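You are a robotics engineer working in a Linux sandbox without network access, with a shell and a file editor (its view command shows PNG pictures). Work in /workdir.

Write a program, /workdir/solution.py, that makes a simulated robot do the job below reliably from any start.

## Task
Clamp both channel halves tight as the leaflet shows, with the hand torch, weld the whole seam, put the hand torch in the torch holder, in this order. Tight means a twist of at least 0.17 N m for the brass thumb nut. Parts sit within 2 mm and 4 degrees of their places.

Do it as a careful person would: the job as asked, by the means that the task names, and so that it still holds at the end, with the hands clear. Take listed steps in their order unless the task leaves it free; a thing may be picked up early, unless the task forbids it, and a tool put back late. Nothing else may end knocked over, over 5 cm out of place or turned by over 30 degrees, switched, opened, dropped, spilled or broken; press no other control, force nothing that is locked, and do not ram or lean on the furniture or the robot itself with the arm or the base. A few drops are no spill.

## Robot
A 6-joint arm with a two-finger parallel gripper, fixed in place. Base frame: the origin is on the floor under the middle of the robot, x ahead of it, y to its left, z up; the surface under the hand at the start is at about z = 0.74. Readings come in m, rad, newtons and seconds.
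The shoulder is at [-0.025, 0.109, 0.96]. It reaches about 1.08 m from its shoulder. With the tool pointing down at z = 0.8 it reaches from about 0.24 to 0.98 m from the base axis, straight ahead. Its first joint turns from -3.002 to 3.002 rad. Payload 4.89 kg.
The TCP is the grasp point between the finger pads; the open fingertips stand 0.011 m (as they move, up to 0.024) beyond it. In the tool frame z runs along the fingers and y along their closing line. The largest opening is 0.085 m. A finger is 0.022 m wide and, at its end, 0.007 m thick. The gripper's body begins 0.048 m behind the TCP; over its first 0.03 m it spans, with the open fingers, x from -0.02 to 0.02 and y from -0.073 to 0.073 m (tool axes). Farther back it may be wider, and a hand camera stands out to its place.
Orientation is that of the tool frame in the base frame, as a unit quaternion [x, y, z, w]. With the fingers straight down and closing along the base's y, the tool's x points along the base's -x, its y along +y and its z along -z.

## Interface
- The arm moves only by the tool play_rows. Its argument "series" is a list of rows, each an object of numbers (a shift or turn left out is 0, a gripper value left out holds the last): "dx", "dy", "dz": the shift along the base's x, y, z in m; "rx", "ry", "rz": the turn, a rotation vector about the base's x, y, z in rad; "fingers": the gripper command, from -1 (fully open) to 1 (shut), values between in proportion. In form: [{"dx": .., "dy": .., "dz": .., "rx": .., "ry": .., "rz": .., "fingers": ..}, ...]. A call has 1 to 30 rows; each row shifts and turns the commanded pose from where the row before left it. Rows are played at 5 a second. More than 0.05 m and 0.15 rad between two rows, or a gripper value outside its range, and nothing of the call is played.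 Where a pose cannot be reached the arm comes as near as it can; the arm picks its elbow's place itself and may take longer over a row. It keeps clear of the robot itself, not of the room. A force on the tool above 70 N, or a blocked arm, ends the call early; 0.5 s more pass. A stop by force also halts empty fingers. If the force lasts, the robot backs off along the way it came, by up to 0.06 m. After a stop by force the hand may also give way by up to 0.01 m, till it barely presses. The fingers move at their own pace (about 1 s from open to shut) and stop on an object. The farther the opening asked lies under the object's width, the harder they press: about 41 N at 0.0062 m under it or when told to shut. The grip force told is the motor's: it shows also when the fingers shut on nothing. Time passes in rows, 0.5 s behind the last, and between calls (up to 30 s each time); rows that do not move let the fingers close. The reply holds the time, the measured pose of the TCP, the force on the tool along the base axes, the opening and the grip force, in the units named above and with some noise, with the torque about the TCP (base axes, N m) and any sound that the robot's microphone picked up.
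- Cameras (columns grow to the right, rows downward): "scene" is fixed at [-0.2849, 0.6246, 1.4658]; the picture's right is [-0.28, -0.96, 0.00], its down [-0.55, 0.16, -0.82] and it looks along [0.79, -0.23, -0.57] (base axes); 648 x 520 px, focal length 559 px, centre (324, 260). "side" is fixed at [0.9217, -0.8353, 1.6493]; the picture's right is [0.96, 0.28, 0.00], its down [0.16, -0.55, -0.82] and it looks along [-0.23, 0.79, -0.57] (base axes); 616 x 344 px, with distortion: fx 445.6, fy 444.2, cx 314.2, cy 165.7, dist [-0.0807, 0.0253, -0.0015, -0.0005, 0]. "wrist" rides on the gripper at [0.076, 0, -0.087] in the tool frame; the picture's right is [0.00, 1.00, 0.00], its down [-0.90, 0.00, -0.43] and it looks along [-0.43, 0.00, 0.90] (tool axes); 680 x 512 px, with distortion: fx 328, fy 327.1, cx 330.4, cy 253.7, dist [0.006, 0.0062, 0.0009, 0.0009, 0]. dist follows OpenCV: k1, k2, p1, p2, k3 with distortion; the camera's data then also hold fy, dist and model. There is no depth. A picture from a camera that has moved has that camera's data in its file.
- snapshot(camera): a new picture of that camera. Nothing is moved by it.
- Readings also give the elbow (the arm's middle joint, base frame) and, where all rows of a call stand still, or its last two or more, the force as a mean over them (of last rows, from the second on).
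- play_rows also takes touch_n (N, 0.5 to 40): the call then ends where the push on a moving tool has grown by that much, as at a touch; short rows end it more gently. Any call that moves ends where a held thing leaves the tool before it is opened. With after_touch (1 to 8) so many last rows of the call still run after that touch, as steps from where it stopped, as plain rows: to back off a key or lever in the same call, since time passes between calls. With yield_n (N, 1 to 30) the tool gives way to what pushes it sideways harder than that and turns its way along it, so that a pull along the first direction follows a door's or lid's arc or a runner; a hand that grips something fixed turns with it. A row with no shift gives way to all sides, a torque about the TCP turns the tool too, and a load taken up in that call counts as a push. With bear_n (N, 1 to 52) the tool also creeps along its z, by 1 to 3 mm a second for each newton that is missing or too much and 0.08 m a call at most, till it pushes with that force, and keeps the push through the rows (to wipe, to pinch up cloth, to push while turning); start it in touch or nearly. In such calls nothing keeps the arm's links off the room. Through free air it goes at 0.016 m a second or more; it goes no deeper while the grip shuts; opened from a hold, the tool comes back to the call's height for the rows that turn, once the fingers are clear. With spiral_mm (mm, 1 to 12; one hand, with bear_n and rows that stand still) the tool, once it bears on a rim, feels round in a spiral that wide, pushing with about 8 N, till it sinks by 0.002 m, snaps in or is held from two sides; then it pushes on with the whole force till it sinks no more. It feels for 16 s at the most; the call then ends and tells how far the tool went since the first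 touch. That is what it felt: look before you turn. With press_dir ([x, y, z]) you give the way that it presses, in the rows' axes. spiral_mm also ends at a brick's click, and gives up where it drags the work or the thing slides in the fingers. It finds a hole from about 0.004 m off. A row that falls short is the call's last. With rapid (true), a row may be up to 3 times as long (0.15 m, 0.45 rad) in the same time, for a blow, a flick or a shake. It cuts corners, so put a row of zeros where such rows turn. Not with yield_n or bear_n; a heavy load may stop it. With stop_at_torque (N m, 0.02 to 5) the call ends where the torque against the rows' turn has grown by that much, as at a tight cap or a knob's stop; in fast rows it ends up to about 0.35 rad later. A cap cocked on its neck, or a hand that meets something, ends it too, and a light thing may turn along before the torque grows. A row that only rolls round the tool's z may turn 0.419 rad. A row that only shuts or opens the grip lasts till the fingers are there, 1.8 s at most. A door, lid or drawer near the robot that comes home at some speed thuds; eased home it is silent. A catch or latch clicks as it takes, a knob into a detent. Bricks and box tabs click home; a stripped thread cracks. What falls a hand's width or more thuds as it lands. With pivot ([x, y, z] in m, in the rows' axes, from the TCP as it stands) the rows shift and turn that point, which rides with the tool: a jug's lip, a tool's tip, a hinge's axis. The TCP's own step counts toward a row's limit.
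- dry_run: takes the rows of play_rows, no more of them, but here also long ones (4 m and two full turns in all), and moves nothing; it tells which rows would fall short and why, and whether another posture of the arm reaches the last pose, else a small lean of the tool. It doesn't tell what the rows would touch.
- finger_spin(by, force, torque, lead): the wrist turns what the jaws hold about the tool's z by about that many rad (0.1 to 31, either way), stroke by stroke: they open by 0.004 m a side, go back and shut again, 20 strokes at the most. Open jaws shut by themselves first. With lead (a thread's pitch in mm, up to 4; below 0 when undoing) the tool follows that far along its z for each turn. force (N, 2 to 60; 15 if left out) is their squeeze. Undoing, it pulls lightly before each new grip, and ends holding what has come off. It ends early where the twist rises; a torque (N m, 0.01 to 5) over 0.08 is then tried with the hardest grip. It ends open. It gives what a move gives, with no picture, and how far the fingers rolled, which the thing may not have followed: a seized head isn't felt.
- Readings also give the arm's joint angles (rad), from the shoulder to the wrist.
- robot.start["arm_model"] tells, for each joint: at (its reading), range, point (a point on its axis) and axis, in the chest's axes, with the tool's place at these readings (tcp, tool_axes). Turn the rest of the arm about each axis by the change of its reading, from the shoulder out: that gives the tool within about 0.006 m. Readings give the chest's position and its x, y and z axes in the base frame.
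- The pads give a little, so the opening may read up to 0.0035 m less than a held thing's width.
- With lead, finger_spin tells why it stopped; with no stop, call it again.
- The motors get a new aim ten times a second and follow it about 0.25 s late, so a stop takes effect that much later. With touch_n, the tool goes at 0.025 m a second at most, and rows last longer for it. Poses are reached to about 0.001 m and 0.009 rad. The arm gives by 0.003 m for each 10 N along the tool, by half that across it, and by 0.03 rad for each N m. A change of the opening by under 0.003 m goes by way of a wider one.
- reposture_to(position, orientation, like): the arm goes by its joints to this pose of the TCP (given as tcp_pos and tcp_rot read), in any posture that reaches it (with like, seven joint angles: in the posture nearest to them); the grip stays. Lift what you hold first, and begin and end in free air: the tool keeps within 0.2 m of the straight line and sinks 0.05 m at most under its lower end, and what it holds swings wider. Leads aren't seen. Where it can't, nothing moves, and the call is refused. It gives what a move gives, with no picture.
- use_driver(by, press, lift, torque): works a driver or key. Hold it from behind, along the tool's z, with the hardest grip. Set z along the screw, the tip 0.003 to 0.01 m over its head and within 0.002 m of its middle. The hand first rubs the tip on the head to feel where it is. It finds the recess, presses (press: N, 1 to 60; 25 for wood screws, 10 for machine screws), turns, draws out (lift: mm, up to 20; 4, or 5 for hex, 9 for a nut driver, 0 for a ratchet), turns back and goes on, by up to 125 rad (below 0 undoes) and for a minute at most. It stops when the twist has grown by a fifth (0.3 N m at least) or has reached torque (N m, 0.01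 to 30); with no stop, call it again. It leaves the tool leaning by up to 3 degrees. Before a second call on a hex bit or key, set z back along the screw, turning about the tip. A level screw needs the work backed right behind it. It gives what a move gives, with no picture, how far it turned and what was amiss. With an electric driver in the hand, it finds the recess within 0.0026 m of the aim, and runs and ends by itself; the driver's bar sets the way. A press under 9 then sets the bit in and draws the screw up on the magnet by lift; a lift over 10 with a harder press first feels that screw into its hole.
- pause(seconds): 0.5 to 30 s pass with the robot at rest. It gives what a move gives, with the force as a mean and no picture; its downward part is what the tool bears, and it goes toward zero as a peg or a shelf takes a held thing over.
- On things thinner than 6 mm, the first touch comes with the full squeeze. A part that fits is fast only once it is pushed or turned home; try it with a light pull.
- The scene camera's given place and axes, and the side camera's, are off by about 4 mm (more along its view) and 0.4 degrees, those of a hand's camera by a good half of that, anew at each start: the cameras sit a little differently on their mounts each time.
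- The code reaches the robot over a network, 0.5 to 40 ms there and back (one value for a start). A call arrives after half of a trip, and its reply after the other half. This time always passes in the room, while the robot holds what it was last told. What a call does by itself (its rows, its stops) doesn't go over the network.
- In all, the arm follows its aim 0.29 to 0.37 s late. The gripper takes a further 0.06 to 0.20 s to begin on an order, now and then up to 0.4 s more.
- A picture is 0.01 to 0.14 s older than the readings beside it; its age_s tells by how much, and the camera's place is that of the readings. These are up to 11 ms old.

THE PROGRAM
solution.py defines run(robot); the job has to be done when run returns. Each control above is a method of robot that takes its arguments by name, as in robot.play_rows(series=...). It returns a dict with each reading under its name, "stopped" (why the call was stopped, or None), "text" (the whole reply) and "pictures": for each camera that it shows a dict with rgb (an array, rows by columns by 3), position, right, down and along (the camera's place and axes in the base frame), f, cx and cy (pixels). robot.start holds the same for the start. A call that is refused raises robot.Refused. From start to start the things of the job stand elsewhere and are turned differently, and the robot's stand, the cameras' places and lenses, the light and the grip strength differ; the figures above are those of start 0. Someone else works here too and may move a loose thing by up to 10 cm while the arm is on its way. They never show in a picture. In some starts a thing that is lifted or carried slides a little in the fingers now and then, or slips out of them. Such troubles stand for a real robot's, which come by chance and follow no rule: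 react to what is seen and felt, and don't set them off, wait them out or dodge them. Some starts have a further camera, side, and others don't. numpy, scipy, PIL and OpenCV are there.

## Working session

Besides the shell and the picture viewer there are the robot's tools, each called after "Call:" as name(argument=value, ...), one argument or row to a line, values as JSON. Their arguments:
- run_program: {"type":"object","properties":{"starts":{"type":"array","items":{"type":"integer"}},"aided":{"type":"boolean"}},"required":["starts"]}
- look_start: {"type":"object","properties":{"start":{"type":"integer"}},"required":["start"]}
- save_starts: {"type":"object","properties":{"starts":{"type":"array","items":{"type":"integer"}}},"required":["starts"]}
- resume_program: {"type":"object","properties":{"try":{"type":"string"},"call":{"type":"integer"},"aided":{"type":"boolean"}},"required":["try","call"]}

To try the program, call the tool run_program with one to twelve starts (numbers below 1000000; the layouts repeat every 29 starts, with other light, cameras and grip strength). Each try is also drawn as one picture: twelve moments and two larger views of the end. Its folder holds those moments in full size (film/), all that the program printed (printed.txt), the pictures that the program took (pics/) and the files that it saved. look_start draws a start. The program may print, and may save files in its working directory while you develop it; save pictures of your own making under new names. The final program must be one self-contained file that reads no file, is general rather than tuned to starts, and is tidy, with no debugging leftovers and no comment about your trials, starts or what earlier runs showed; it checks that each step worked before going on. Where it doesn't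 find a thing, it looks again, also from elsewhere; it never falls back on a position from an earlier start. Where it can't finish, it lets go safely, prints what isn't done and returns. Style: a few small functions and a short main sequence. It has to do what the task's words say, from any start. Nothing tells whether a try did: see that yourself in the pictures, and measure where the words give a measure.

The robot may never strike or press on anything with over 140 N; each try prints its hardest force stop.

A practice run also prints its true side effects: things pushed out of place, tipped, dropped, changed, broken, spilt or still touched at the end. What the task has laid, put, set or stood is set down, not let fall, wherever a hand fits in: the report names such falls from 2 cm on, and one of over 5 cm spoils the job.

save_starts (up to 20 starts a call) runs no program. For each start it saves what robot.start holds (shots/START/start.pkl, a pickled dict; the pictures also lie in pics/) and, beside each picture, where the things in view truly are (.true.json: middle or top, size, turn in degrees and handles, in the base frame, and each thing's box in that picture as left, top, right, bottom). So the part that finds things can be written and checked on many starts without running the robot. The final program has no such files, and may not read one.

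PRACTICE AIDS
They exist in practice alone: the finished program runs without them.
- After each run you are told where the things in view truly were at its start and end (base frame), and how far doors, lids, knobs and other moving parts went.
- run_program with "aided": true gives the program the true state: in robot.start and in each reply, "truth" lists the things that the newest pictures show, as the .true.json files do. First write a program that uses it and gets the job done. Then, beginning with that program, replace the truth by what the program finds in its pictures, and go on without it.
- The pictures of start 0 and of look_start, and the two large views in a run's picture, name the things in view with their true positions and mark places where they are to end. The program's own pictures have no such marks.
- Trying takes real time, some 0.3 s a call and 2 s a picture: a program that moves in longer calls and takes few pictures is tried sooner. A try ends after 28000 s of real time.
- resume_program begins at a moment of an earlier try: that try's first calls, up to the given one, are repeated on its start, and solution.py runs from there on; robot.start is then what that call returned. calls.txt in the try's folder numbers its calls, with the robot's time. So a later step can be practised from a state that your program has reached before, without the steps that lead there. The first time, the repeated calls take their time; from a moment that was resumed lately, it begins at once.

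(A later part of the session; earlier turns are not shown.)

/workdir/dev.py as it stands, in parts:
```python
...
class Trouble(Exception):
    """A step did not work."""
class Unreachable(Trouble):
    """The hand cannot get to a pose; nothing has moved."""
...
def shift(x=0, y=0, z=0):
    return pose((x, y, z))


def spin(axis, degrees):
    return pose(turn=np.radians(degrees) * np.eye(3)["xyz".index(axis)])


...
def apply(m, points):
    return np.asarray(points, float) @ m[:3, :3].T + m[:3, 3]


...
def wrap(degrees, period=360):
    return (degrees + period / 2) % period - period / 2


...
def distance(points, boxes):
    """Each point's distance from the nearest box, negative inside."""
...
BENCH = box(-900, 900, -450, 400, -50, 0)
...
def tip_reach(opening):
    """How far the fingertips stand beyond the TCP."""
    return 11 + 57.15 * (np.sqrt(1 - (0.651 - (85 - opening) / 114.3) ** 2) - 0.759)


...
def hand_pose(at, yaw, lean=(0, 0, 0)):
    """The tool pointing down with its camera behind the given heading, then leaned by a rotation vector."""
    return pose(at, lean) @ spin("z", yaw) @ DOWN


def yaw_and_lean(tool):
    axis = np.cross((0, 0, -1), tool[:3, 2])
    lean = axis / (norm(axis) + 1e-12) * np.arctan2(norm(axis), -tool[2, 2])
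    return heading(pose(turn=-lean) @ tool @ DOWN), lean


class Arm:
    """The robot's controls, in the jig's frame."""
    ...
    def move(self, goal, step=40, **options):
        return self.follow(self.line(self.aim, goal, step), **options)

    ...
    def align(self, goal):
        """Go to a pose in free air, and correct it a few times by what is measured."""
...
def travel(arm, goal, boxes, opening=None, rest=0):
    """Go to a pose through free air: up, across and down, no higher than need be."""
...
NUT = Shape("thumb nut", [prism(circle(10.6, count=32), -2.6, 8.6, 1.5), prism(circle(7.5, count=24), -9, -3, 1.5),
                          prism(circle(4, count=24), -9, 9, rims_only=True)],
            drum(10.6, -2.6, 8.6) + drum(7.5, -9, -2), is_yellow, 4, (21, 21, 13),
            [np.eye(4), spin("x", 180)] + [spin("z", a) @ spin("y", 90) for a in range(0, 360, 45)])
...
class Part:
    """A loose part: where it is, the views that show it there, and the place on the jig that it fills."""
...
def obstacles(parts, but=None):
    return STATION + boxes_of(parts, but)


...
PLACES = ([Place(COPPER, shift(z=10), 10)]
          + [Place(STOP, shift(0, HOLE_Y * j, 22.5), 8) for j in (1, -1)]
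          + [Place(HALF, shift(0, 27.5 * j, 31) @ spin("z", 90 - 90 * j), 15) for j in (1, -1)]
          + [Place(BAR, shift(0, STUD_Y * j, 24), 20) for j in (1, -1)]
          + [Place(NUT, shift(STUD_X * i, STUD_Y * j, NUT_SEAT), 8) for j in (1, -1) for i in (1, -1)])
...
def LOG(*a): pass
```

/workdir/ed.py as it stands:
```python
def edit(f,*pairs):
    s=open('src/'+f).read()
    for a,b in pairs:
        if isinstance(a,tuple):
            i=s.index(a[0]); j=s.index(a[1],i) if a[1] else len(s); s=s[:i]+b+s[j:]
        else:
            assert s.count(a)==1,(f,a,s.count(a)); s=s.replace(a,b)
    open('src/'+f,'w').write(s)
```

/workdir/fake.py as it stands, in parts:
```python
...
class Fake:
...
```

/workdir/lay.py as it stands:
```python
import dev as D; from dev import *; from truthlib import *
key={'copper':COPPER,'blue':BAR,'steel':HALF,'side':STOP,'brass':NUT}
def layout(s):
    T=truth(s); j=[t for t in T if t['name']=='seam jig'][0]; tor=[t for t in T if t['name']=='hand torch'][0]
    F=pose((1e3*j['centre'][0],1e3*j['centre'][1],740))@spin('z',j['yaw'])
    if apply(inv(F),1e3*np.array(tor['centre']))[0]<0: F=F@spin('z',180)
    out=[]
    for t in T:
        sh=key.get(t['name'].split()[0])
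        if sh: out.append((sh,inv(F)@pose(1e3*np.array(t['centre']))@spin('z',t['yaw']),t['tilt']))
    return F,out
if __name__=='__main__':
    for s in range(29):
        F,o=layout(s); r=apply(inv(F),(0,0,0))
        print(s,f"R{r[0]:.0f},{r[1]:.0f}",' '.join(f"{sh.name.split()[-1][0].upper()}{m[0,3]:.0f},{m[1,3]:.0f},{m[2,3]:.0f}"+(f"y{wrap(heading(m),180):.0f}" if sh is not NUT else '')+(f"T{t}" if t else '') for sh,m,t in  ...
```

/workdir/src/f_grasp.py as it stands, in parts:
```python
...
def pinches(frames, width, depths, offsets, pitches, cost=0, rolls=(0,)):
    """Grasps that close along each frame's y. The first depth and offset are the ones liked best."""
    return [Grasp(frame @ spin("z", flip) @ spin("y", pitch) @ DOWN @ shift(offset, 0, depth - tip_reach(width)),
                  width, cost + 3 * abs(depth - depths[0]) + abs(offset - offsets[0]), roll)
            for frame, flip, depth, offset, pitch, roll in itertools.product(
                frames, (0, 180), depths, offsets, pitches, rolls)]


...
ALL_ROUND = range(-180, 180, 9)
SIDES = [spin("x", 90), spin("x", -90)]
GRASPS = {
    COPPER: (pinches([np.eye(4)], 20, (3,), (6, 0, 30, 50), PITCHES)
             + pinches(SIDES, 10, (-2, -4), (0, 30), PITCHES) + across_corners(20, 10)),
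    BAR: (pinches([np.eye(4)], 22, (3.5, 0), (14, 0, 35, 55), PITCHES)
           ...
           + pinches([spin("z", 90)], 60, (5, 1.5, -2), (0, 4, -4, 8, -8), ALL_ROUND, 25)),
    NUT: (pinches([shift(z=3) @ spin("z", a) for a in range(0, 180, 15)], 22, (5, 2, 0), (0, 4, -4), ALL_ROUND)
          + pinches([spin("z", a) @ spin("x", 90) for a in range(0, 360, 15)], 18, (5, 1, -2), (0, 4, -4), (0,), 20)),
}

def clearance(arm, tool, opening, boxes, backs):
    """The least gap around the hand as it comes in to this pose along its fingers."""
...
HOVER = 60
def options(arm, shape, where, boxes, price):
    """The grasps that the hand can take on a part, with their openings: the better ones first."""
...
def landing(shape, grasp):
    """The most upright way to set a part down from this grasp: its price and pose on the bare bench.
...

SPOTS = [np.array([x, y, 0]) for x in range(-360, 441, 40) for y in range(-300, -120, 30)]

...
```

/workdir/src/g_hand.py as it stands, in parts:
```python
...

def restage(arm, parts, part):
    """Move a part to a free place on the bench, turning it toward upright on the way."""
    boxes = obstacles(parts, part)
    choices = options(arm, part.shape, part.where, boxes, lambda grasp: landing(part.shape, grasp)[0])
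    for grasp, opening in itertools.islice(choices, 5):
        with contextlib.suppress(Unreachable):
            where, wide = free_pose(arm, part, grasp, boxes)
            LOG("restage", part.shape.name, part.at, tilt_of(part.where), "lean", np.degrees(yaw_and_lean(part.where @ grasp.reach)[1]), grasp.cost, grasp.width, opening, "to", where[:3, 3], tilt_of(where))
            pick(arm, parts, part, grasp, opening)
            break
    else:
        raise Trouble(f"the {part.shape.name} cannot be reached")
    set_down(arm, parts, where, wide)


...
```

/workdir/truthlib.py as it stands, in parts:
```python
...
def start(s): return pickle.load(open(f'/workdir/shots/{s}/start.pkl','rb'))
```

```bash
cd /workdir && cat src/i_nuts.py src/j_weld.py src/k_main.py src/x_dev.py; cat mk.sh lg.sh fake.py t31.py
```

```text
# ---------------------------------------------------------------- the nuts

PITCH = 1.25
STROKE = 280


def over_nut(arm, nut):
    """The hand's pose round a nut on its stud, wound back for a stroke."""
    return hand_pose(nut.at + (0, 0, tip_reach(22) - 2.5), arm.easy_yaw(nut.at) + STROKE / 2)


def roll(arm, degrees, pace, opening, **options):
    """Set the fingers, then roll the hand about its own axis; clockwise from above is positive."""
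    count = int(abs(degrees) / pace) + 1
    return arm.follow([arm.aim @ spin("z", degrees * i / count) for i in range(count + 1)], 0, opening, **options)


def twist(arm, nut, degrees, pace, opening, torque):
    """Turn a nut clockwise. Returns by how many degrees, and whether the twist rose to the torque."""
    before = yaw_and_lean(arm.pose)[0]
    stopped = roll(arm, degrees, pace, opening, stop_at_torque=torque)
    turned = (before - yaw_and_lean(arm.pose)[0] + 20) % 360 - 20
    LOG("stroke", turned, arm.opening, arm.force, arm.pose[:3, 3], stopped)
    if abs(arm.opening - 21.5) > 3:
        raise Trouble("the nut is not between the fingers")
    arm.held, nut.where = None, shift(*nut.at[:2], max(nut.at[2] - PITCH * turned / 360, NUT_SEAT))
    return turned, "torque" in (stopped or "")


def wind_back(arm, nut, degrees):
    roll(arm, -degrees, 23.5, 31)
    arm.move(over_nut(arm, nut))


def spin_down(arm, nut, degrees):
    """Turn a free-running nut by this much, stroke by stroke."""
    count = int(np.ceil(degrees / STROKE))
    for _ in range(count):
        wind_back(arm, nut, twist(arm, nut, degrees / count, 23.5, 19, 0.15)[0])


def nut_gap(arm, parts, nut):
    """See how far a nut on its stud is above its seat."""
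    views, others = [arm.look()], screens(nut.at, parts, nut)
    upright = np.array([0.1, 0.1, 10, 0.001, 0.001, 0.001])
    tried = [fit(NUT, shift(*nut.at[:2], NUT_SEAT + z), views, upright, others, FINE) for z in range(0, 11, 2)]
    score, where = max(((agreement(NUT, w, views, others), w) for w in tried), key=lambda t: t[0])
    LOG("nut gap", where[:3, 3], score, nut.at, arm.pose[:3, 3])
    if score < 0.4:
        raise Trouble("the nut is not on its stud")
    nut.where = shift(*nut.at[:2], where[2, 3])
    return where[2, 3] - NUT_SEAT


def start_nut(arm, parts, place):
    """Fetch a nut, feel it on to its stud and give it the first turns."""
    fetch(arm, parts, NUT, None)
    nut = arm.held
    wound = arm.easy_yaw(place.where[:3, 3]) + STROKE / 2
    goal = place.where @ spin("z", wound - yaw_and_lean(nut.grasp.hold)[0])
    for spiral in (3, 5):
        carry(arm, parts, shift(z=place.rim + 7) @ goal)
        if tilt_of(DOWN @ nut.grip) > 10:
            raise Trouble("the nut has turned in the fingers")
        caught = feel_in(arm, goal, place.rim, spiral)
        LOG("guided", difference(arm.pose @ nut.grip, goal), arm.force)
        check_held(arm)
        dragged = norm(arm.reply["contact_force"][:2]) > 11
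        if (caught or dragged) and abs(height_over(arm, goal) - place.rim + 1) < 3:
            break
        arm.move(shift(z=8) @ arm.aim, 5)
    else:
        raise Trouble("the nut does not find its stud")
    nut.where = shift(z=place.rim - 0.5) @ place.where
    if dragged:
        wind_back(arm, nut, 0)
    else:
        arm.move(hand_pose(arm.pose[:3, 3] - (0, 0, 1), wound))
    spin_down(arm, nut, 3 * STROKE)
    if not 1.5 < nut_gap(arm, parts, nut) < place.rim - 1.3:
        raise Trouble("the nut has not caught its thread")
    nut.place = place


def reach_for_nut(arm, parts, nut):
    """Bring the open fingers round a nut on its stud."""
    tool = over_nut(arm, nut)
    if norm(arm.pose[:2, 3] - tool[:2, 3]) > 3 or arm.pose[2, 3] > tool[2, 3] + 3:
        travel(arm, tool @ shift(z=-20), obstacles(parts), 31, rest=1)
        if arm.move(tool, 5, touch_n=10):
            raise Trouble("the fingers met something by the nut")


def run_down(arm, parts, nut):
    """Turn a nut down till it nearly touches the bar; any farther and it would lever the bar's other end up."""
    reach_for_nut(arm, parts, nut)
    for allowed in (1.6, 1.6, 3):
        spin_down(arm, nut, 360 * (nut.at[2] - NUT_SEAT - 0.9) / PITCH)
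        if nut_gap(arm, parts, nut) < allowed:
            return
    if nut.at[2] > NUT_SEAT + 6.5:
        nut.place, nut.is_stuck = None, True
    raise Trouble("the nut does not run down")


def tighten(arm, parts, nut):
    """Turn a nut with the hardest grip till it has twice taken a twist well over the task's 0.17 N m.

    The pads slip round the knurl at about 0.009 N m for each newton of grip, so a weak grip asks less.
    """
    reach_for_nut(arm, parts, nut)
    met = 0
    for _ in range(6):
        arm.fingers(0)
        torque, turned = float(np.clip(0.008 * arm.reply["grasp_force"], 0.19, 0.24)), 0
        while met < 2 and turned < 190:
            degrees, rose = twist(arm, nut, 235 - turned, 8, None, torque)
            met, turned = met + rose, turned + max(degrees, 5)
        wind_back(arm, nut, turned)
        if met == 2:
            if nut_gap(arm, parts, nut) > 1.8:
                raise Trouble("the nut binds above its seat")
            return
    raise Trouble("the nut does not come tight")


# ---------------------------------------------------------------- welding

TORCH_HOME = shift(345, -70.5, 15)
LABEL = Shape("label", [prism(oblong(14, 18.2), 147.9, 148, 1.5, shift(y=6.3))], [box(-18, 18, -19.5, 30.5, 88, 148)],
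              is_yellow, steepest=0.7)
TORCH = Shape("torch", [LABEL.edges], LABEL.solids + [box(-6, 6, -6, 6, 0, 88), box(-15, 15, 30, 165, 110, 143)], None)
TORCH_GRASP = Grasp(hand_pose((0, 21, 116), 90, (0.35, 0, 0)) @ shift(z=-tip_reach(36)), 36, 0)
TORCH_MARKS = [(0, 6.3, 148), (8.1, 6.3, 148), (0, -3.6, 23.5)]
SEAM_END, SEAM_TOP, TORCH_CRUISE = 85, PLATE_TOP + SHEET, 122


def patch_near(shown, pixel, least, most):
    """The middle and the spread across of the map's strongest patch of this size near a pixel."""
    _, labels, stats, centres = cv2.connectedComponentsWithStats((shown > 0).astype(np.uint8))
    gaps = norm(centres - pixel, axis=1)
    worth = np.bincount(labels.ravel(), shown.ravel()) / (gaps + 20) ** 2
    worth *= (stats[:, 4] > least) & (stats[:, 4] < most) & (gaps < 80)
    if not worth.any():
        return np.full(3, np.nan)
    patch = cv2.moments(shown * (labels == worth.argmax()))
    return np.array([patch["m10"], patch["m01"], np.sqrt(patch["mu20"] * patch["m00"])]) / patch["m00"]


def marks_due(view, where):
    """Where a pose of the torch puts the middle of its label, the label's spread and the ring on its nozzle."""
    label, beside, ring = view.project(apply(where, TORCH_MARKS))
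    return np.r_[label, norm(beside - label), ring]


def marks_seen(view, where):
    rgb, due = cv2.blur(view.rgb * view.gain, (3, 3)), marks_due(view, where)
    copper = np.maximum(rgb[..., 0] - rgb[..., 1] - np.maximum(rgb[..., 1] - rgb[..., 2], 18), 0)
    label = cv2.morphologyEx((is_yellow(rgb) > 0.5).astype(np.float32), cv2.MORPH_CLOSE, np.ones((7, 7)))
    return np.r_[patch_near(label, due[:2], 500, 20000), patch_near(copper, due[3:], 20, 500)[:2]]


def locate_torch(view, where, offsets):
    """The held torch's pose near a guess. The offsets tell how its marks showed when it was gripped."""
    seen, pads = marks_seen(view, where) - offsets, shift(*TORCH_GRASP.hold[:3, 3])
    if np.isnan(seen[0]):
        raise Trouble("the torch is not in sight")

    def slid(x):
        return where @ pads @ nudged(np.eye(4), x) @ inv(pads)

    return slid(solve(lambda x: np.nan_to_num(seen - marks_due(view, slid(x))) * (1, 1, 2, 1, 1),
                      np.array([1, 1.5, 2, 4, 0.7, 0.01]), 100))


def see_torch_home(view):
    where = fit(LABEL, TORCH_HOME, [view])
    LOG("torch home", difference(where, TORCH_HOME), agreement(LABEL, where, [view]))
    if agreement(LABEL, where, [view]) < 0.5 or norm(difference(where, TORCH_HOME)[:2]) > 6:
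        raise Trouble("the torch does not sit in its holder")
    return where


def take_torch(arm, parts):
    view = look_from(arm, TORCH_HOME @ TORCH_GRASP.hold @ shift(z=-HOVER), obstacles(parts), 60)
    torch = Part(TORCH, see_torch_home(view))
    grip(arm, torch, TORCH_GRASP, 42)
    view, where = arm.look(), arm.pose @ torch.grip
    torch.offsets = np.nan_to_num(marks_seen(view, where) - marks_due(view, where))
    LOG("offsets", torch.offsets)


def hold_torch_at(arm, where):
    """Take the torch to a pose, and make up for how it has shifted in the fingers. Returns the last view."""
    torch = arm.held
    for _ in range(3):
        if arm.move(where @ inv(torch.grip), 20, rest=2):
            raise Trouble(f"the torch was stopped: {arm.reply['stopped']}")
        check_held(arm)
        view = arm.look()
        found = locate_torch(view, arm.pose @ torch.grip, torch.offsets)
        miss = difference(found, arm.pose @ torch.grip)
        LOG("torch in hand", miss)
        torch.grip = inv(arm.pose) @ found
        if norm(miss[:3]) < 4:
            break
    return view


def carry_torch(arm, where):
    """Take the torch up, across above its holder's height and down to a pose."""
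    now = arm.pose @ arm.held.grip
    hold_torch_at(arm, shift(*now[:2, 3], TORCH_CRUISE))
    arm.move(shift(*where[:2, 3], TORCH_CRUISE) @ inv(arm.held.grip), 25)
    hold_torch_at(arm, where)


def weld_pass(arm, first, last):
    """Touch down on the seam, draw the nozzle along it at 3 cm a second and lift it off."""
    to_tool = inv(arm.held.grip)
    arm.align(shift(first, 0, SEAM_TOP + 5) @ to_tool)
    touched = arm.move(shift(z=-10) @ arm.aim, 1, touch_n=2)
    depth = (arm.pose @ arm.held.grip)[2, 3]
    LOG("touch", (arm.pose @ arm.held.grip)[:3, 3], arm.force)
    if touched and abs(depth - SEAM_TOP) < 4:
        path = [shift(x, 0, depth) @ to_tool for x in np.linspace(first, last, int((first - last) / 6.2) + 2)]
        arm.follow(path[:1] + path, bear_n=5, press_dir=[0, 0, -1])
    LOG("pass", (arm.pose @ arm.held.grip)[:3, 3], arm.force)
    arm.move(shift(z=20) @ arm.aim, 8)


def bare_spots(view):
    """The places along the seam that show no straw-coloured bead."""
    along = np.arange(2.5 - SEAM_END, SEAM_END - 2, 1.5)
    points = np.array([[(x, y, SEAM_TOP + 0.5) for y in np.arange(-3.5, 3.6, 0.5)] for x in along])
    red, _, blue = chroma(sample(view.rgb * view.gain, view.project(points)))
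    return along[(red - blue > 0.07).sum(1) < 6]


def weld(arm, parts):
    """Weld the seam, and go over whatever the camera still sees bare."""
    if not arm.held:
        take_torch(arm, parts)
    above, bare = shift(z=SEAM_TOP + 20), np.array([-SEAM_END, SEAM_END])
    carry_torch(arm, above)
    for _ in range(4):
        weld_pass(arm, min(bare.max() + 5, SEAM_END - 1.5), max(bare.min() - 5, -SEAM_END - 1))
        bare = bare_spots(hold_torch_at(arm, above))
        LOG("bare", bare)
        if not len(bare):
            return
    raise Unfit("the seam is not welded throughout")


def return_torch(arm, parts):
    carry_torch(arm, shift(z=TORCH_CRUISE - TORCH_HOME[2, 3]) @ TORCH_HOME)
    nearly = shift(z=12) @ TORCH_HOME @ inv(arm.held.grip)
    if not arm.move(nearly, 5, touch_n=6):
        arm.align(nearly)
        arm.move(shift(z=-17) @ arm.aim, 2, touch_n=5)
    LOG("torch down", difference(arm.pose @ arm.held.grip, TORCH_HOME), arm.force)
    if height_over(arm, TORCH_HOME) > 4:
        raise Trouble("the torch does not go into its holder")
    release(arm, 60)
    see_torch_home(arm.look())


# ---------------------------------------------------------------- the job

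def part_in(parts, place):
    return next((part for part in parts if part.place is place), None)


def screw_on(arm, parts, place):
    """Start a nut on its stud, unless a mishap has left one there, and run it down."""
    for nut in parts:
        if nut.shape is NUT and norm(nut.at - place.where[:3, 3] - (0, 0, 4)) < 6 and not nut.is_stuck:
            if norm(nut.at[:2] - place.where[:2, 3]) < 2 and tilt_of(nut.where) < 10:
                nut.place, nut.where = place, shift(*place.where[:2, 3], nut.at[2])
    if not part_in(parts, place):
        start_nut(arm, parts, place)
    run_down(arm, parts, part_in(parts, place))


def clamp(arm, parts, first, second):
    """Tighten a bar's two nuts in turn; the last round shows that both hold."""
    for place in (second, first, second):
        tighten(arm, parts, part_in(parts, place))


def free_hand(arm, parts):
    """After a mishap: set down whatever the fingers still hold, however they hold it, and draw back."""
    part = arm.held
    if part in parts and arm.opening > EMPTY and not arm.move(shift(z=25) @ arm.aim, 5, touch_n=9):
        part.where, part.grasp = arm.pose @ part.grip, Grasp(inv(part.grip), arm.opening + 0.5, 0)
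        with contextlib.suppress(Trouble):
            return set_down(arm, parts, *free_pose(arm, part, part.grasp, obstacles(parts, part)))
    if arm.held and arm.opening > EMPTY:
        arm.move(shift(z=-arm.aim[2, 3]) @ arm.aim, 5, touch_n=5)
    parts[:], arm.held = [other for other in parts if other is not part], None
    arm.fingers(min(arm.opening + 9, 85))
    arm.move(arm.aim @ shift(z=-45), 10)


def holds_torch(arm):
    return arm.held and arm.held.shape is TORCH and is_held(arm)


def persist(arm, parts, step, *places):
    """Do a step; after a mishap free the hand, see where everything is and try again."""
    for tries_left in range(11, -1, -1):
        try:
            return step(arm, parts, *places)
        except Trouble as trouble:
            LOG("TROUBLE", trouble)
            if not tries_left or isinstance(trouble, Unfit):
                raise
        if not holds_torch(arm):
            spot = arm.pose[:3, 3]
            free_hand(arm, parts)
            survey(arm, parts, around=spot)


def let_go(arm, parts):
    """Leave things safe when the job cannot be finished."""
    with contextlib.suppress(Trouble, arm.robot.Refused):
        if holds_torch(arm):
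            return_torch(arm, parts)
    with contextlib.suppress(arm.robot.Refused):
        free_hand(arm, parts)


def steps():
    """The job's steps in their order: a name, a function and the places that it concerns."""
    for place in PLACES[:7]:
        yield f"seat a {place.shape.name}", install, place
    for first, second in (PLACES[7:9], PLACES[9:]):
        yield "screw on a thumb nut", screw_on, first
        yield "screw on a thumb nut", screw_on, second
        yield "tighten a pair of thumb nuts", clamp, first, second
    yield "weld the seam", weld
    yield "put the torch in its holder", return_torch


def run(robot):
    robot = Spy(robot)  # DEV
    arm, parts, left = Arm(robot), [], list(steps())
    try:
        if RESUME: arm, parts, left = resume(robot, left)  # DEV
        else: survey(arm, parts, find_jig(arm))  # DEV
        while left:
            checkpoint(arm, parts, left)  # DEV
            persist(arm, parts, *left[0][1:])
            left.pop(0)
        arm.move(shift(z=60) @ arm.aim)
    except (Trouble, robot.Refused) as trouble:
        let_go(arm, parts)
        print(f"Stopped: {trouble}. Not done: {'; '.join(step[0] for step in left)}.")
    finally: dump(arm)  # DEV


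import pickle,os,time
np.set_printoptions(precision=2,suppress=True,linewidth=200)
TIMES=[]; VIEWS=[]; TAG=['']; CALLS=[0]; FULL=[]
def LOG(*a):
    s=' '.join(f'{x:.2f}' if isinstance(x,(float,np.floating)) else str(x) for x in a)
    FULL.append(f'[{CALLS[0]}] '+s)
    if s.startswith('TROUBLE'): print(FULL[-1][:150])
class Spy:
    def __init__(s,r): s._r=r; s.start=r.start; s.Refused=r.Refused
    def __getattr__(s,n):
        f=getattr(s._r,n)
        def g(**k):
            t0=time.time(); r=f(**k); CALLS[0]+=1; TIMES.append((CALLS[0],n,round(time.time()-t0,2),r.get('clock')))
            if n!='snapshot':
                extra=[l for l in r['text'].split('\n') if not l.startswith(('joints allow','clock','tcp_','contact_force','moment','gripper_w','grasp_f','joint an','elbow','chest','mean force'))]
                o={a:b for a,b in k.items() if a!='series'}
                if ('bear_n' in o) or (r['stopped'] and 'stop_at_torque' not in o) or extra: LOG('  >',n,o,'t',r.get('clock'),'F',r['contact_force'],'M',r['moment'],'w',r['gripper_width'],'|',' / '.join(extra)[:420])
            return r
        return g
def _look(self):
    rep=self.robot.snapshot(camera="wrist"); pic=rep["pictures"]["wrist"]
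    d={k:v for k,v in pic.items() if k!='rgb'}; d['png']=cv2.imencode('.png',pic['rgb'])[1]
    VIEWS.append(dict(pic=d,tool=self.frame@self.pose,opening=self.opening,truth=rep.get('truth'),tag=(CALLS[0],TAG[0])))
    v=View(pic,self.frame@self.pose,self.lens,self.opening).place(self.frame,self.mount); v.gain=v.gain*self.tint; return v
Arm.look=_look
STATES={}; T0=time.time()
RESUME=None
def resume(robot,left):
    arm,parts=restore(robot,*RESUME); n=pickle.load(open(f'/workdir/runs/{RESUME[0]}/states.pkl','rb'))[RESUME[1]]['left']
    return arm,parts,left[-n:]
def checkpoint(arm,parts,left):
    name=left if isinstance(left,str) else left[0][0]; TAG[0]=name
    STATES[CALLS[0]]=dict(left=len(left),torch=(arm.held.grip,arm.held.offsets) if arm.held and arm.held.shape is TORCH else None,arm={k:v for k,v in arm.__dict__.items() if k not in('robot','reply','held')},parts=[(p.shape.name,dict({k:v for k,v in p.__dict__.items() if k not in('shape','views','grasp')},views=[],place=PLACES.index(p.place) if p.place else None,gi=GRASPS[p.shape].index(p.grasp) if getattr(p,'grasp',None) else None)) for p in parts],held=parts.index(arm.held) if arm.held in parts else None)
    LOG('== checkpoint',name,'cpu',time.process_time(),'wall',time.time()-T0,'sim',arm.reply.get('clock'))
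def restore(robot,run,call):
    st=pickle.load(open(f'/workdir/runs/{run}/states.pkl','rb'))[call]; CALLS[0]=call
    arm=Arm.__new__(Arm); arm.tint=1; arm.__dict__.update(st['arm']); arm.robot=robot; arm.reply=robot.start
    parts=[]
    for n,dd in st['parts']:
        p=Part([k for k in KINDS if k.name==n][0],dd['where']); p.__dict__.update(dd); parts.append(p)
        if dd.get('place') is not None: p.place=PLACES[dd['place']]
        if dd.get('gi') is not None: p.grasp=GRASPS[p.shape][dd['gi']]
    arm.held=None if st['held'] is None else parts[st['held']]
    if st.get('torch') is not None: arm.held=Part(TORCH,TORCH_HOME); arm.held.grip,arm.held.offsets=st['torch']; arm.held.grasp=TORCH_GRASP
    return arm,parts
def dump(arm):
    pickle.dump(dict(log=VIEWS,frame=arm.frame,mount=arm.mount,lens=arm.lens),open('log.pkl','wb'))
    pickle.dump(TIMES,open('times.pkl','wb')); pickle.dump(STATES,open('states.pkl','wb')); open('full.txt','w').write('\n'.join(FULL)+'\n')
cat src/[a-w]_*.py > dev.py; echo 'def LOG(*a): pass' >> dev.py
cat src/[a-w]_*.py src/x_dev.py ${1:+src/$1.py} > solution.py
[ -n "$2" ] && echo "RESUME=('$2',$3)" >> solution.py
python3 -m pyflakes solution.py 2>/dev/null; python3 -c "import solution"
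# sh lg.sh run from to [pattern-to-drop]
grep -v "align\|still there\|stroke\|stop_at_torque\|nut gap\|torch in hand${4:+\|$4}" runs/$1*/full.txt | sed 's/; the commanded pose.*//; s/the tool went since the first touch/went/; s/stopped in row/row/; s/it sank and bears again, or is held from two sides/sank/; s/the force on the tool changed by as much as was asked/touch/; s/play_rows //; s/  */ /g' | cut -c1-200 | awk -F'[][]' -v a=${2:-0} -v b=${3:-9999} '$2>=a && $2<=b'
"""Kinematic dry run of the whole plan on the true layouts (no pictures, no physics)."""
import dev as D; from dev import *; from lay import layout; from truthlib import *; import time,sys
np.set_printoptions(precision=0,suppress=True,linewidth=200)
class Fake:
    class Refused(Exception): pass
    def __init__(s,st): s.start=st; s.r=dict(st); s.t=0; s.w=85; s.force_w=None
    def play_rows(s,series,**k):
        p=np.array(s.r['tcp_pos']); R=Rotation.from_quat(s.r['tcp_rot']); stop=None
        for row in series:
            d=np.array([row[a] for a in('dx','dy','dz')]); r=np.array([row[a] for a in('rx','ry','rz')])
            assert norm(d)<=0.05 and (norm(r)<=0.15 or (norm(r)<0.419 and norm(d)<1e-4)),(d,r)
            p=p+d; R=Rotation.from_rotvec(r)*R; s.t+=0.2
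            if 'fingers' in row: s.w=(1-row['fingers'])*42.5; s.t+=0.6
            if k.get('stop_at_torque',0)>0.17: stop='torque'
        s.t+=0.55
        s.r=dict(s.r,tcp_pos=p,tcp_rot=R.as_quat(),gripper_width=s.w/1000,stopped=stop,grasp_force=30); return s.r
def sim(s,edit=None,upto=None):
    r=Fake(start(s)); arm=Arm(r); F,o=layout(s); arm.frame=F; out=[]
    parts=[Part(sh,m@shift(z=4*(sh is STOP))@spin('y',t if sh is NUT else 0)) for sh,m,t in o]
    if edit: edit(parts)
    def log(*a):
        if a[0] in('restage','TROUBLE','NOTE'): out.append(' '.join(f'{x:.0f}' if isinstance(x,float) else str(x) for x in a))
    D.LOG=log
    Arm.look=lambda self:None; D.still_there=lambda *a:True; D.is_held=lambda a:True; D.survey=lambda *a:None
    Arm.opening=property(lambda a:max(a.robot.w,a.held.grasp.width if a.held else 21.5 if a.robot.w<20 else 0))
    def inspect(arm,parts,part):
        yaws=np.arange(0,360,30)
        for slant in (38,20):
            tool=viewpoint(arm,apply(part.where,part.shape.points[::9]),obstacles(parts),slant,165,yaws); look_from(arm,tool,obstacles(parts))
            if tilt_of(part.where)<.1: return
            yaws=yaws[abs(wrap(yaws-yaw_and_lean(tool)[0]))>70]
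    D.inspect=inspect
    D.carry=lambda arm,parts,where:travel(arm,where@inv(arm.held.grip),obstacles(parts,arm.held),rest=2)
    def feel(arm,goal,rim,sp): arm.move(shift(z=6.5*(arm.held.shape is NUT))@goal@inv(arm.held.grip)); return 'x'
    D.feel_in=D.lay_against_stop=feel
    def seated(arm,parts,part,goal): part.where=goal
    D.check_seated=seated; D.nut_gap=lambda a,p,n:n.at[2]-NUT_SEAT
    D.see_torch_home=lambda v:TORCH_HOME; D.locate_torch=lambda v,w,o:w; D.marks_seen=D.marks_due=lambda v,w:np.zeros(5)
    def wp(arm,*a):
        for x in (85,-85):
            if arm.links(shift(x,0,18)@inv(arm.held.grip)) is None: log('NOTE','seam out of reach')
    D.weld_pass=wp
    D.bare_spots=lambda v:[]
    t0=time.process_time()
    for st in list(steps())[:upto]:
        try: st[1](arm,parts,*st[2:])
        except Trouble as e: out.append(f'FAIL {st[0]}: {e}'); break
        if st[1] is weld:
            for z in (0,107):
                if arm.links(shift(z=z)@TORCH_HOME@TORCH_GRASP.hold) is None: log('NOTE','torch out of reach',z)
    return f'{s} cpu {time.process_time()-t0:.0f} sim {r.t:.0f} '+''.join('\n    '+x.replace('restage ','') for x in out)
if __name__=='__main__':
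    from multiprocessing import Pool
    for x in Pool(2).imap(sim,[int(a) for a in sys.argv[1:]] or range(29)): print(x,flush=True)
from fake import *
def ed(roll):
    def f(parts):
        for p in parts:
            if p.shape is COPPER: p.where=shift(0.5,1.2,14.2)@spin('x',roll)
        parts[:]=[p for p in parts if not(p.shape is NUT and norm(p.at)<40)]
    return f
for r in (35,-38,22): print(sim(9,ed(r),1))
def side(parts):
    for p in parts:
        if p.shape is COPPER: p.where=shift(40,-180,10)@spin('x',90)
    parts[:]=[p for p in parts if not(p.shape is NUT and norm(p.at)<40)]
print(sim(9,side,1))
def bars(parts):
    b=[p for p in parts if p.shape is BAR]; b[0].where=shift(-272,-66,11)@spin('x',90)
    h=[p for p in parts if p.shape is HALF]; h[0].where=settled(HALF,h[0].where@spin('x',-90))
    s=[p for p in parts if p.shape is STOP]; s[0].where=settled(STOP,s[0].where@spin('x',-90)); s[1].where=settled(STOP,s[1].where@spin('x',180))
print(sim(9,bars,7))
```

```bash
cd /workdir && ls runs | tail -8; sh lg.sh 027_start54 200 290 | head -90
```

```text
024_start38
024_start53
025_start38
026_start43
027_start29
027_start45
027_start52
027_start54
[222] == checkpoint screw on a thumb nut cpu 104.38 wall 530.34 sim 436.10
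[224] inspect thumb nut [ 49.8 104.81 12.09] 91.06 0.70
[226] inspect thumb nut [ 49.55 105.32 11.34] 89.95 0.64
[226] restage thumb nut [ 49.55 105.32 11.34] 89.95 lean [ 9.14 -8.91 0. ] 15 22 38 to [ 120. -210. 10.24] 90.00
[230] at grasp [ 0.26 0.25 -0.25 -0.14 0.06 0.29] [-0.57 -0.71 -0.7 ]
[231] gripped 20.70 [ 0.09 -0.02 0.08]
[232] > {} t 472.50 F [0.3, -0.8, -0.4] M [-0.02, 0.02, -0.01] w 0.00 | row 5: the held thing left the tool
[232] lifted 0.00 [ 0.78 -0.36 -0.4 ] 17.10
[232] TROUBLE the thumb nut is not in the fingers
[240] discover thumb nut 0 0.53 [ 51.59 107. 14.24] 84.96 90.00
[240] discover thumb nut 14 0.59 [ 51.62 107.73 10.24] 86.82 90.00
[240] discover thumb nut 28 0.58 [ 51.7 107.84 10.24] 100.38 90.00
[242] inspect thumb nut [ 51.68 108.45 10.51] 84.57 0.71
[244] inspect thumb nut [ 51.69 107.32 11.98] 89.08 0.72
[244] restage thumb nut [ 51.69 107.32 11.98] 89.08 lean [ 1.3 -11.68 0. ] 15 22 38 to [ 120. -210. 10.59] 90.00
[250] at grasp [-0.04 -0.66 0.56 -0.23 -0.06 -0.23] [-0.43 -1.13 -0.4 ]
[251] gripped 19.40 [ 0.16 -0.28 0.49]
[252] lifted 19.40 [0.92 0.35 0.1 ] 23.70
[253] > {} t 546.50 F [-0.1, -0.9, 1.3] M [0.04, -0.04, 0.01] w 0.00 | row 10: the held thing left the tool
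[253] TROUBLE row 10: the held thing left the tool
[261] discover thumb nut 0 0.70 [ 47.22 -67.59 26.34] 133.83 92.04
[261] discover thumb nut 14 0.72 [ 47.67 -67.29 25.24] 177.11 90.00
[263] inspect thumb nut [ 47.19 -67.42 27.18] 93.26 0.67
[265] inspect thumb nut [ 48.27 -67.09 25.24] 90.00 0.65
[265] TROUBLE the thumb nut cannot be reached
[273] TROUBLE the thumb nut cannot be reached
[281] TROUBLE the thumb nut cannot be reached
[289] TROUBLE the thumb nut cannot be reached
```

```bash
cd /workdir && python3 lay.py | cut -c1-260; nproc; free -g | head -2
```

```text
0 R-200,-665 B-327,29,6y-10 B-280,116,18y0 N-100,-98,9 N67,-153,9 N-4,-4,14 N316,-155,9 S154,-153,11y32 S431,84,11y-4 H-275,-267,16y69 H-288,-85,16y-23
1 R-200,-665 B-216,-291,6y48 B-280,64,18y0 N-87,-1,16T15 N99,-130,9 N166,-142,9 N282,-158,9 S225,115,15y0 S476,47,11y-76 H-289,-9,16y-5 H32,-248,16y-9
2 R-150,-665 B5,-157,6y-2 B-280,116,18y0 N400,-87,9 N167,-13,11T90 N-62,-1,16T15 N163,54,11T90 S217,-176,11y-47 S291,-15,11y-82 H-328,-191,16y7 H-238,-17,16y3
3 R-150,-665 B-402,-70,6y-17 B-280,116,18y0 N209,-120,9 N347,-120,9 N231,67,21 N409,-39,9 S202,-231,11y62 S33,220,11y49 H-281,-209,16y5 H74,-228,16y3
4 R-200,-715 B-280,64,18y0 B-280,116,18y0 N36,-155,9 N94,-148,9 N291,-130,9 N367,-129,9 S185,-119,11y10 S44,202,11y56 H-105,-223,16y-82 H-322,-80,16y11
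5 R-50,-765 B-192,-259,6y23 B-280,116,18y0 N361,-125,9 N298,-87,9 N165,-35,9 N-39,-1,16T15 S126,-151,11y-49 S406,120,11y69 H-300,-102,16y0 H-281,-10,16y-1
6 R-100,-665 B-281,54,18y1 B-280,116,18y0 N202,-170,9 N-67,108,11T90 N301,-96,9 N158,53,9 S89,-130,11y32 S462,-16,11y-50 H-146,-221,16y-41 H-288,-59,16y26
7 R-100,-715 B-279,64,18y0 B-280,116,18y0 N152,-125,9 N218,-179,9 N217,37,21 N407,-16,9 S66,-183,11y49 S-34,225,11y77 H-297,-17,16y13 H-164,-116,16y-2
8 R-0,-815 B-315,17,6y-2 B-280,116,18y0 N240,-73,21 N223,-18,21 N215,74,21 N40,224,9 S153,-15,11y81 S225,115,15y0 H112,-242,16y3 H-256,-132,16y-3
9 R-100,-665 B-272,-66,6y1 B-280,64,18y0 N-9,-9,16T90 N122,-98,9 N221,-49,21 N216,13,21 S362,-175,11y-74 S437,-20,11y42 H-262,-202,16y59 H-260,-2,16y-2
10 R-100,-715 B-330,-4,6y5 B-280,116,18y0 N71,-125,9 N267,-118,9 N35,-107,9 N153,-36,9 S338,-165,11y-49 S439,-76,11y58 H-235,-278,16y-37 H-206,-141,16y-12
11 R-100,-765 B-298,-1,6y-1 B-280,116,18y0 N166,-77,11T90 N296,-144,9 N200,-43,21 N288,50,9 S212,-178,11y-75 S225,115,15y0 H-279,-175,16y77 H-93,-200,16y80
12 R-250,-665 B-286,23,6y5 B-280,116,18y0 N-38,-150,9 N-21,-99,9 N299,-91,11T90 N418,-12,9 S54,-171,11y84 S-60,227,11y80 H-93,-280,16y7 H-294,-141,16y-29
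13 R-150,-665 B-280,64,18y0 B-281,117,18y3 N176,-183,9 N100,-168,9 N339,-123,9 N299,-2,12T161 S159,-94,11y70 S350,132,11y14 H-78,-201,16y48 H-321,-16,16y-19
14 R-100,-665 B-281,64,18y0 B-280,116,18y0 N-107,-138,9 N91,-156,9 N197,-179,9 N433,21,9 S35,-118,11y-3 S377,-177,11y-67 H-233,-151,16y-66 H-263,-14,16y0
15 R-50,-665 B-280,64,18y0 B-280,116,18y0 N243,5,21 N198,74,21 N390,-108,9 N413,11,9 S251,-173,11y-50 S151,-13,11y-87 H-114,-244,16y74 H-245,-59,16y-14
16 R-151,-715 B-281,64,18y0 B-280,116,18y0 N21,-112,9 N-6,12,16T90 N251,-172,9 N228,6,21 S52,202,11y54 S464,6,11y-6 H-190,-151,16y11 H-298,-14,16y-9
17 R150,-665 B-345,-39,6y-3 B-343,34,6y-10 N258,-153,9 N105,-112,9 N162,37,11T90 N213,41,21 S169,-155,11y51 S-19,228,11y-22 H-183,-283,16y-1 H-309,-139,16y-20
18 R-100,-765 B-344,76,18y0 B-332,129,18y0 N147,-175,9 N-10,-161,9 N297,-100,11T90 N162,48,9 S58,-120,11y2 S443,45,11y-1 H-220,-241,16y-19 H-314,-54,16y-34
19 R-100,-765 B-280,64,18y0 B-280,116,18y0 N-81,-147,9 N338,-144,9 N436,-26,9 N53,196,9 S141,-193,11y-44 S265,-135,11y25 H-250,-248,16y80 H-319,-26,16y5
20 R-100,-665 B-280,64,18y0 B-313,122,18y-8 N259,-167,9 N282,-133,9T180 N229,-7,21 N9,11,14 S199,-163,11y71 S168,-12,11y87 H71,-162,16y-12 H-338,-64,16y-62
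21 R-100,-715 B-172,-197,6y-17 B-280,116,18y0 N20,-164,9 N28,-1,16T14 N243,-45,21 N206,33,21 S207,-176,11y38 S466,-56,11y13 H-369,-151,16y-73 H-290,-10,16y-4
22 R-50,-765 B-370,68,16y7T5 B-280,116,18y0 N100,-140,9 N199,-122,9 N65,-97,9 N163,-24,9 S461,-32,11y-83 S128,250,11y-59 H-164,-250,16y-75 H-290,-93,16y2
23 R-100,-715 B-318,-31,6y-1 B-280,116,18y0 N158,-77,9 N223,-42,21 N298,-112,12T162 N291,6,9 S20,197,11y-27 S452,-6,11y75 H-223,-185,16y78 H-10,-242,16y-6
24 R-151,-715 B-153,-59,6y-90 B-280,116,18y0 N89,-136,9 N28,0,16T14 N333,-128,9 N49,196,9 S8,-167,11y-18 S280,-175,11y-55 H-303,-235,16y-90 H-281,-21,16y-20
25 R-150,-665 B-279,64,18y0 B-280,116,18y0 N-99,-143,9 N25,-114,9 N168,-76,11T90 N50,105,11T90 S267,-177,11y36 S291,-103,11y-88 H-223,-209,16y83 H-277,-30,16y-8
26 R-150,-765 B-280,64,18y0 B-280,116,18y0 N96,-172,9 N279,-155,9 N227,-116,11T90 N437,-35,9 S225,65,15y0 S-27,224,11y-59 H-224,-159,16y-66 H-296,-13,16y7
27 R-100,-665 B-281,64,18y0 B-280,116,18y0 N247,-76,21 N213,45,21 N297,-3,11T90 N390,35,9 S134,-192,11y0 S224,115,15y0 H-187,-194,16y58 H-316,-11,16y5
28 R-200,-665 B-280,64,18y0 B-280,116,18y0 N34,-171,9 N66,-127,9 N392,-110,9 N228,60,21 S-47,212,11y0 S225,115,15y0 H-352,-74,16y-26 H-100,-230,16y-30
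2
               total        used        free      shared  buff/cache   available
Mem:               3           0           3           0           0           3
```

```bash
cd /workdir && cat > /tmp/e.py <<'EOF'
from ed import edit
edit('f_grasp.py',
('''    NUT: (pinches([shift(z=3) @ spin("z", a) for a in range(0, 180, 15)], 22, (5, 2, 0), (0, 4, -4), ALL_ROUND)
          + pinches([spin("z", a) @ spin("x", 90) for a in range(0, 360, 15)], 18, (5, 1, -2), (0, 4, -4), (0,), 20)),
''','''    NUT: (pinches(KNURL, 22, (5, 2), (0, 4, -4), ALL_ROUND)
          + pinches(KNURL, 22, (0,), (0, 4, -4), [a for a in ALL_ROUND if abs(wrap(a, 180)) < 55], 15)
          + pinches(ENDS, 18, (5, 1, -2, -4), (0, 4, -4, 7, -7), (0,), 20)),
'''),
('''SIDES = [spin("x", 90), spin("x", -90)]
''','''SIDES = [spin("x", 90), spin("x", -90)]
KNURL = [shift(z=3) @ spin("z", a) for a in range(0, 180, 15)]
ENDS = [spin("z", a) @ spin("x", 90) for a in range(0, 360, 15)]
'''),
('''SPOTS = [''','''def rough_options(arm, shape, where, boxes):
    """The grasps that will do to move a part: first those that set it down the most upright."""
    return options(arm, shape, where, boxes, lambda grasp: landing(shape, grasp)[0])


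def shoves(arm, part, boxes):
    """Pushes with the shut fingertips that bring a hemmed-in part within their grasp: first and last poses."""
    points = apply(shift(z=2) @ part.where, part.shape.points)
    least = min(distance(points, boxes).min(), 0) - 0.5
    for depth, length, angle in itertools.product((9, 6, 3.5), (20, 35, 50), range(0, 360, 15)):
        way, level = spin("z", angle)[:3, 0], points[:, 2].max() - 2 - depth
        steps, struck = np.outer(range(0, length + 1, 5), way), points[points[:, 2] > level + 2]
        if min(distance(points + step, boxes).min() for step in steps) < least:
            continue
        rear = struck.mean(0) + way * ((struck - struck.mean(0)) @ way).min()
        for (turn, back), side in itertools.product(((0, 14), (180, 14), (90, 12), (-90, 12)), (0, 5, -5)):
            at = rear - back * way + side * np.cross(way, (0, 0, 1))
            tool = hand_pose((*at[:2], level + tip_reach(0)), angle + turn)
            if (clearance(arm, tool, 0, boxes + part.boxes + [BENCH], (0, 15, 35, HOVER)) > 1
                    and min(clearance(arm, shift(*step) @ tool, 0, boxes, [0]) for step in steps) > 1
                    and next(rough_options(arm, part.shape, shift(*steps[-1]) @ part.where, boxes), None)):
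                yield tool, shift(*steps[-1] + 3 * way) @ tool


SPOTS = ['''))
edit('g_hand.py',
('''def restage(arm, parts, part):''','''def shove(arm, parts, part):
    """Push a part out of a corner, if the fingertips fit in behind it."""
    for first, last in itertools.islice(shoves(arm, part, obstacles(parts, part)), 1):
        LOG("NOTE shove", part.at, first[:3, 3], last[:3, 3], yaw_and_lean(first)[0])
        travel(arm, shift(z=25) @ first, obstacles(parts), 0, rest=3)
        arm.align(shift(z=18) @ first)
        if not arm.move(first, 5, touch_n=6):
            arm.move(last, 3, touch_n=6)
        arm.move(shift(z=30) @ arm.aim, 10)
        parts.remove(part)


def restage(arm, parts, part):'''),
('''    choices = options(arm, part.shape, part.where, boxes, lambda grasp: landing(part.shape, grasp)[0])
    for grasp, opening in itertools.islice(choices, 5):''','''    for grasp, opening in itertools.islice(rough_options(arm, part.shape, part.where, boxes), 5):'''),
('''    else:
        raise Trouble(f"the {part.shape.name} cannot be reached")''','''    else:
        shove(arm, parts, part)
        raise Trouble(f"the {part.shape.name} cannot be gripped where it lies")'''))
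EOF
PYTHONPATH=. python3 /tmp/e.py && sh mk.sh && cat > t32.py <<'EOF'
from fake import *
import pickle
np.set_printoptions(precision=1,suppress=True,linewidth=200)
r=Fake(start(25)); arm=Arm(r); F,o=layout(25); arm.frame=F
parts=[Part(p.shape,p.where) for p in PLACES[:7]]
for p,pl in zip(parts,PLACES): p.place=pl
def test(shape,where,parts=parts):
    part=Part(shape,where); boxes=obstacles(parts); t0=time.process_time()
    g=next(rough_options(arm,shape,where,boxes),None); t1=time.process_time()
    s=next(shoves(arm,part,boxes),None); t2=time.process_time()
    print(part.at,'grasp',g and (g[0].width,g[0].cost,g[1],np.degrees(yaw_and_lean(where@g[0].reach)[1])),'%.1f'%(t1-t0),'shove',s and (s[0][:3,3],s[1][:3,3]-s[0][:3,3]),'%.1f'%(t2-t1))
test(NUT,shift(47.5,-67.5,25.6)@spin('y',90))
test(NUT,shift(50,105,10.6)@spin('z',85)@spin('y',90))
test(NUT,shift(41,-66,24))
test(NUT,shift(41,-66,24)@spin('x',180))
test(NUT,shift(40,-66,25.6)@spin('y',90))
test(NUT,shift(42,-65,25.6)@spin('z',90)@spin('y',90))
test(NUT,shift(0,0,28.6)@spin('y',90))
test(NUT,shift(0,0,28.6)@spin('z',90)@spin('y',90))
test(NUT,shift(0,42,37)@spin('y',90))
test(NUT,shift(0,43.5,28.6)@spin('z',90)@spin('y',90))
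test(NUT,shift(0,96,10.6)@spin('y',90))
test(NUT,shift(96,46,25.6)@spin('y',90))
EOF
python3 t32.py
```

```text
[ 47.5 -67.5  25.6] grasp (18, 47, np.int64(34), array([30.,  0.,  0.])) 3.3 shove (array([ 24.5, -72.5,  56.9]), array([23.,  0.,  0.])) 2.8
[ 50.  105.   10.6] grasp (22, 19, np.int64(38), array([35.9, -3.1,  0. ])) 0.9 shove (array([74.9, 99.4, 36.4]), array([-23.,   0.,   0.])) 0.9
[ 41. -66.  24.] grasp None 6.6 shove None 2.8
[ 41. -66.  24.] grasp None 6.1 shove None 2.7
[ 40.  -66.   25.6] grasp None 1.5 shove (array([ 17. , -71. ,  56.9]), array([23.,  0.,  0.])) 2.6
[ 42.  -65.   25.6] grasp None 1.4 shove (array([ 20.5, -69.8,  56.9]), array([23.,  0.,  0.])) 3.2
[ 0.   0.  28.6] grasp (18, 27, np.int64(34), array([-45.,   0.,   0.])) 1.3 shove (array([-23. ,   0. ,  54.4]), array([23.,  0.,  0.])) 1.3
[ 0.   0.  28.6] grasp (22, 13, np.int64(38), array([36., -0.,  0.])) 1.2 shove (array([-24.2,  -0.6,  54.4]), array([23.,  0.,  0.])) 1.2
[ 0. 42. 37.] grasp (18, 24, np.int64(34), array([-0., -0., -0.])) 0.8 shove (array([-23. ,  37. ,  62.8]), array([23.,  0.,  0.])) 0.8
[ 0.  43.5 28.6] grasp None 1.5 shove None 38.0
[ 0.  96.  10.6] grasp (18, 24, np.int64(34), array([-0., -0., -0.])) 0.5 shove (array([-23. ,  96. ,  36.4]), array([23.,  0.,  0.])) 0.5
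[96.  46.  25.6] grasp None 1.5 shove (array([76.8, 35.6, 56.9]), array([22.2,  6. ,  0. ])) 2.1
```

```bash
cd /workdir && cat > /tmp/e.py <<'EOF'
from ed import edit
edit('f_grasp.py',
(('def shoves(','SPOTS = ['),'''def pusher(arm, part, boxes, level, angle, steps):
    """A pose of the shut fingers, with their tips at this level, from which they can push a part along."""
    way, side = spin("z", angle)[:3, :2].T
    struck = np.array([p for p in apply(part.where, part.shape.points) if p[2] > level])
    rear = struck.mean(0) + way * ((struck - struck.mean(0)) @ way).min()
    for (turn, back), aside in itertools.product(((0, 14), (180, 14), (90, 12), (-90, 12)), (0, 5, -5)):
        tool = hand_pose((*(rear - back * way + aside * side)[:2], level + tip_reach(0)), angle + turn)
        if (clearance(arm, tool, 0, boxes + part.boxes + [BENCH], (0, 15, 35, HOVER)) > 0.8
                and all(clearance(arm, shift(*step) @ tool, 0, boxes, [0]) > 0.8 for step in steps)):
            return tool
    return None


def push_plan(arm, part, boxes):
    """The first and last pose of a push that brings a hemmed-in part to where it can be gripped."""
    points = apply(part.where, part.shape.points)
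    least = min(distance(points + (0, 0, 2), boxes).min(), 0) - 0.5
    for depth, length, angle in itertools.product((9, 6, 3.5, 1.7), (20, 40), range(0, 360, 15)):
        steps = np.outer(range(0, length + 1, 5), spin("z", angle)[:3, 0])
        if all(distance(points + step + (0, 0, 2), boxes).min() > least for step in steps):
            tool = pusher(arm, part, boxes, points[:, 2].max() - depth, angle, steps)
            if tool is not None and any(rough_options(arm, part.shape, shift(*steps[-1]) @ part.where, boxes)):
                return tool, shift(*steps[-1] + steps[1]) @ tool
    raise Unreachable(f"the {part.shape.name} cannot be reached")


'''))
edit('g_hand.py',
(('def shove(','def restage('),'''def push_out(arm, parts, part):
    """Push a part out of a corner with the fingertips. It has to be found anew afterwards."""
    first, last = push_plan(arm, part, obstacles(parts, part))
    LOG("NOTE push", part.at, first[:3, 3], last[:3, 3], yaw_and_lean(first)[0])
    travel(arm, shift(z=HOVER) @ first, obstacles(parts), 0, rest=2)
    arm.align(shift(z=18) @ first)
    if not arm.move(first, 5, touch_n=6):
        arm.move(last, 3, touch_n=6)
    parts.remove(part)


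'''),
('''        shove(arm, parts, part)
''','''        push_out(arm, parts, part)
'''))
EOF
PYTHONPATH=. python3 /tmp/e.py && sh mk.sh && sed -i 's/s=next(shoves(arm,part,boxes),None); t2/s=pp(part,boxes); t2/; s/^def test/def pp(part,boxes):\n    try: return push_plan(arm,part,boxes)\n    except Unreachable: return None\ndef test/' t32.py && python3 t32.py; grep checkpoint runs/027_start54/full.txt | cut -c1-60
```

```text
[ 47.5 -67.5  25.6] grasp (18, 47, np.int64(34), array([30.,  0.,  0.])) 3.4 shove (array([ 24.5, -72.5,  56.9]), array([25.,  0.,  0.])) 1.8
[ 50.  105.   10.6] grasp (22, 19, np.int64(38), array([35.9, -3.1,  0. ])) 0.9 shove (array([74.9, 99.4, 36.4]), array([-25.,   0.,   0.])) 0.9
[ 41. -66.  24.] grasp None 6.7 shove (array([ 16.8, -71. ,  55.4]), array([25.,  0.,  0.])) 1.7
[ 41. -66.  24.] grasp None 6.3 shove (array([ 19.8, -71. ,  55.8]), array([25.,  0.,  0.])) 2.6
[ 40.  -66.   25.6] grasp None 1.5 shove (array([ 17. , -71. ,  56.9]), array([25.,  0.,  0.])) 1.7
[ 42.  -65.   25.6] grasp None 1.5 shove (array([ 20.5, -69.8,  56.9]), array([25.,  0.,  0.])) 2.4
[ 0.   0.  28.6] grasp (18, 27, np.int64(34), array([-45.,   0.,   0.])) 1.3 shove (array([-23. ,   0. ,  54.4]), array([25.,  0.,  0.])) 1.3
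[ 0.   0.  28.6] grasp (22, 13, np.int64(38), array([36., -0.,  0.])) 1.2 shove (array([-24.2,  -0.6,  54.4]), array([25.,  0.,  0.])) 1.3
[ 0. 42. 37.] grasp (18, 24, np.int64(34), array([-0., -0., -0.])) 0.8 shove (array([-23. ,  37. ,  62.8]), array([25.,  0.,  0.])) 0.9
[ 0.  43.5 28.6] grasp None 1.6 shove None 13.1
[ 0.  96.  10.6] grasp (18, 24, np.int64(34), array([-0., -0., -0.])) 0.5 shove (array([-23. ,  96. ,  36.4]), array([25.,  0.,  0.])) 0.5
[96.  46.  25.6] grasp None 1.5 shove (array([76.8, 35.6, 56.9]), array([24.1,  6.5,  0. ])) 1.3
[29] == checkpoint seat a copper backing bar cpu 81.22 wall 
[50] == checkpoint seat a side stop cpu 82.76 wall 203.18 si
[77] == checkpoint seat a side stop cpu 87.52 wall 251.36 si
[94] == checkpoint seat a channel half cpu 89.02 wall 275.48
[114] == checkpoint seat a channel half cpu 90.99 wall 308.1
[132] == checkpoint seat a hold-down bar cpu 92.64 wall 338.
[152] == checkpoint seat a hold-down bar cpu 94.71 wall 379.
[183] == checkpoint screw on a thumb nut cpu 98.05 wall 438.
[222] == checkpoint screw on a thumb nut cpu 104.38 wall 530
```

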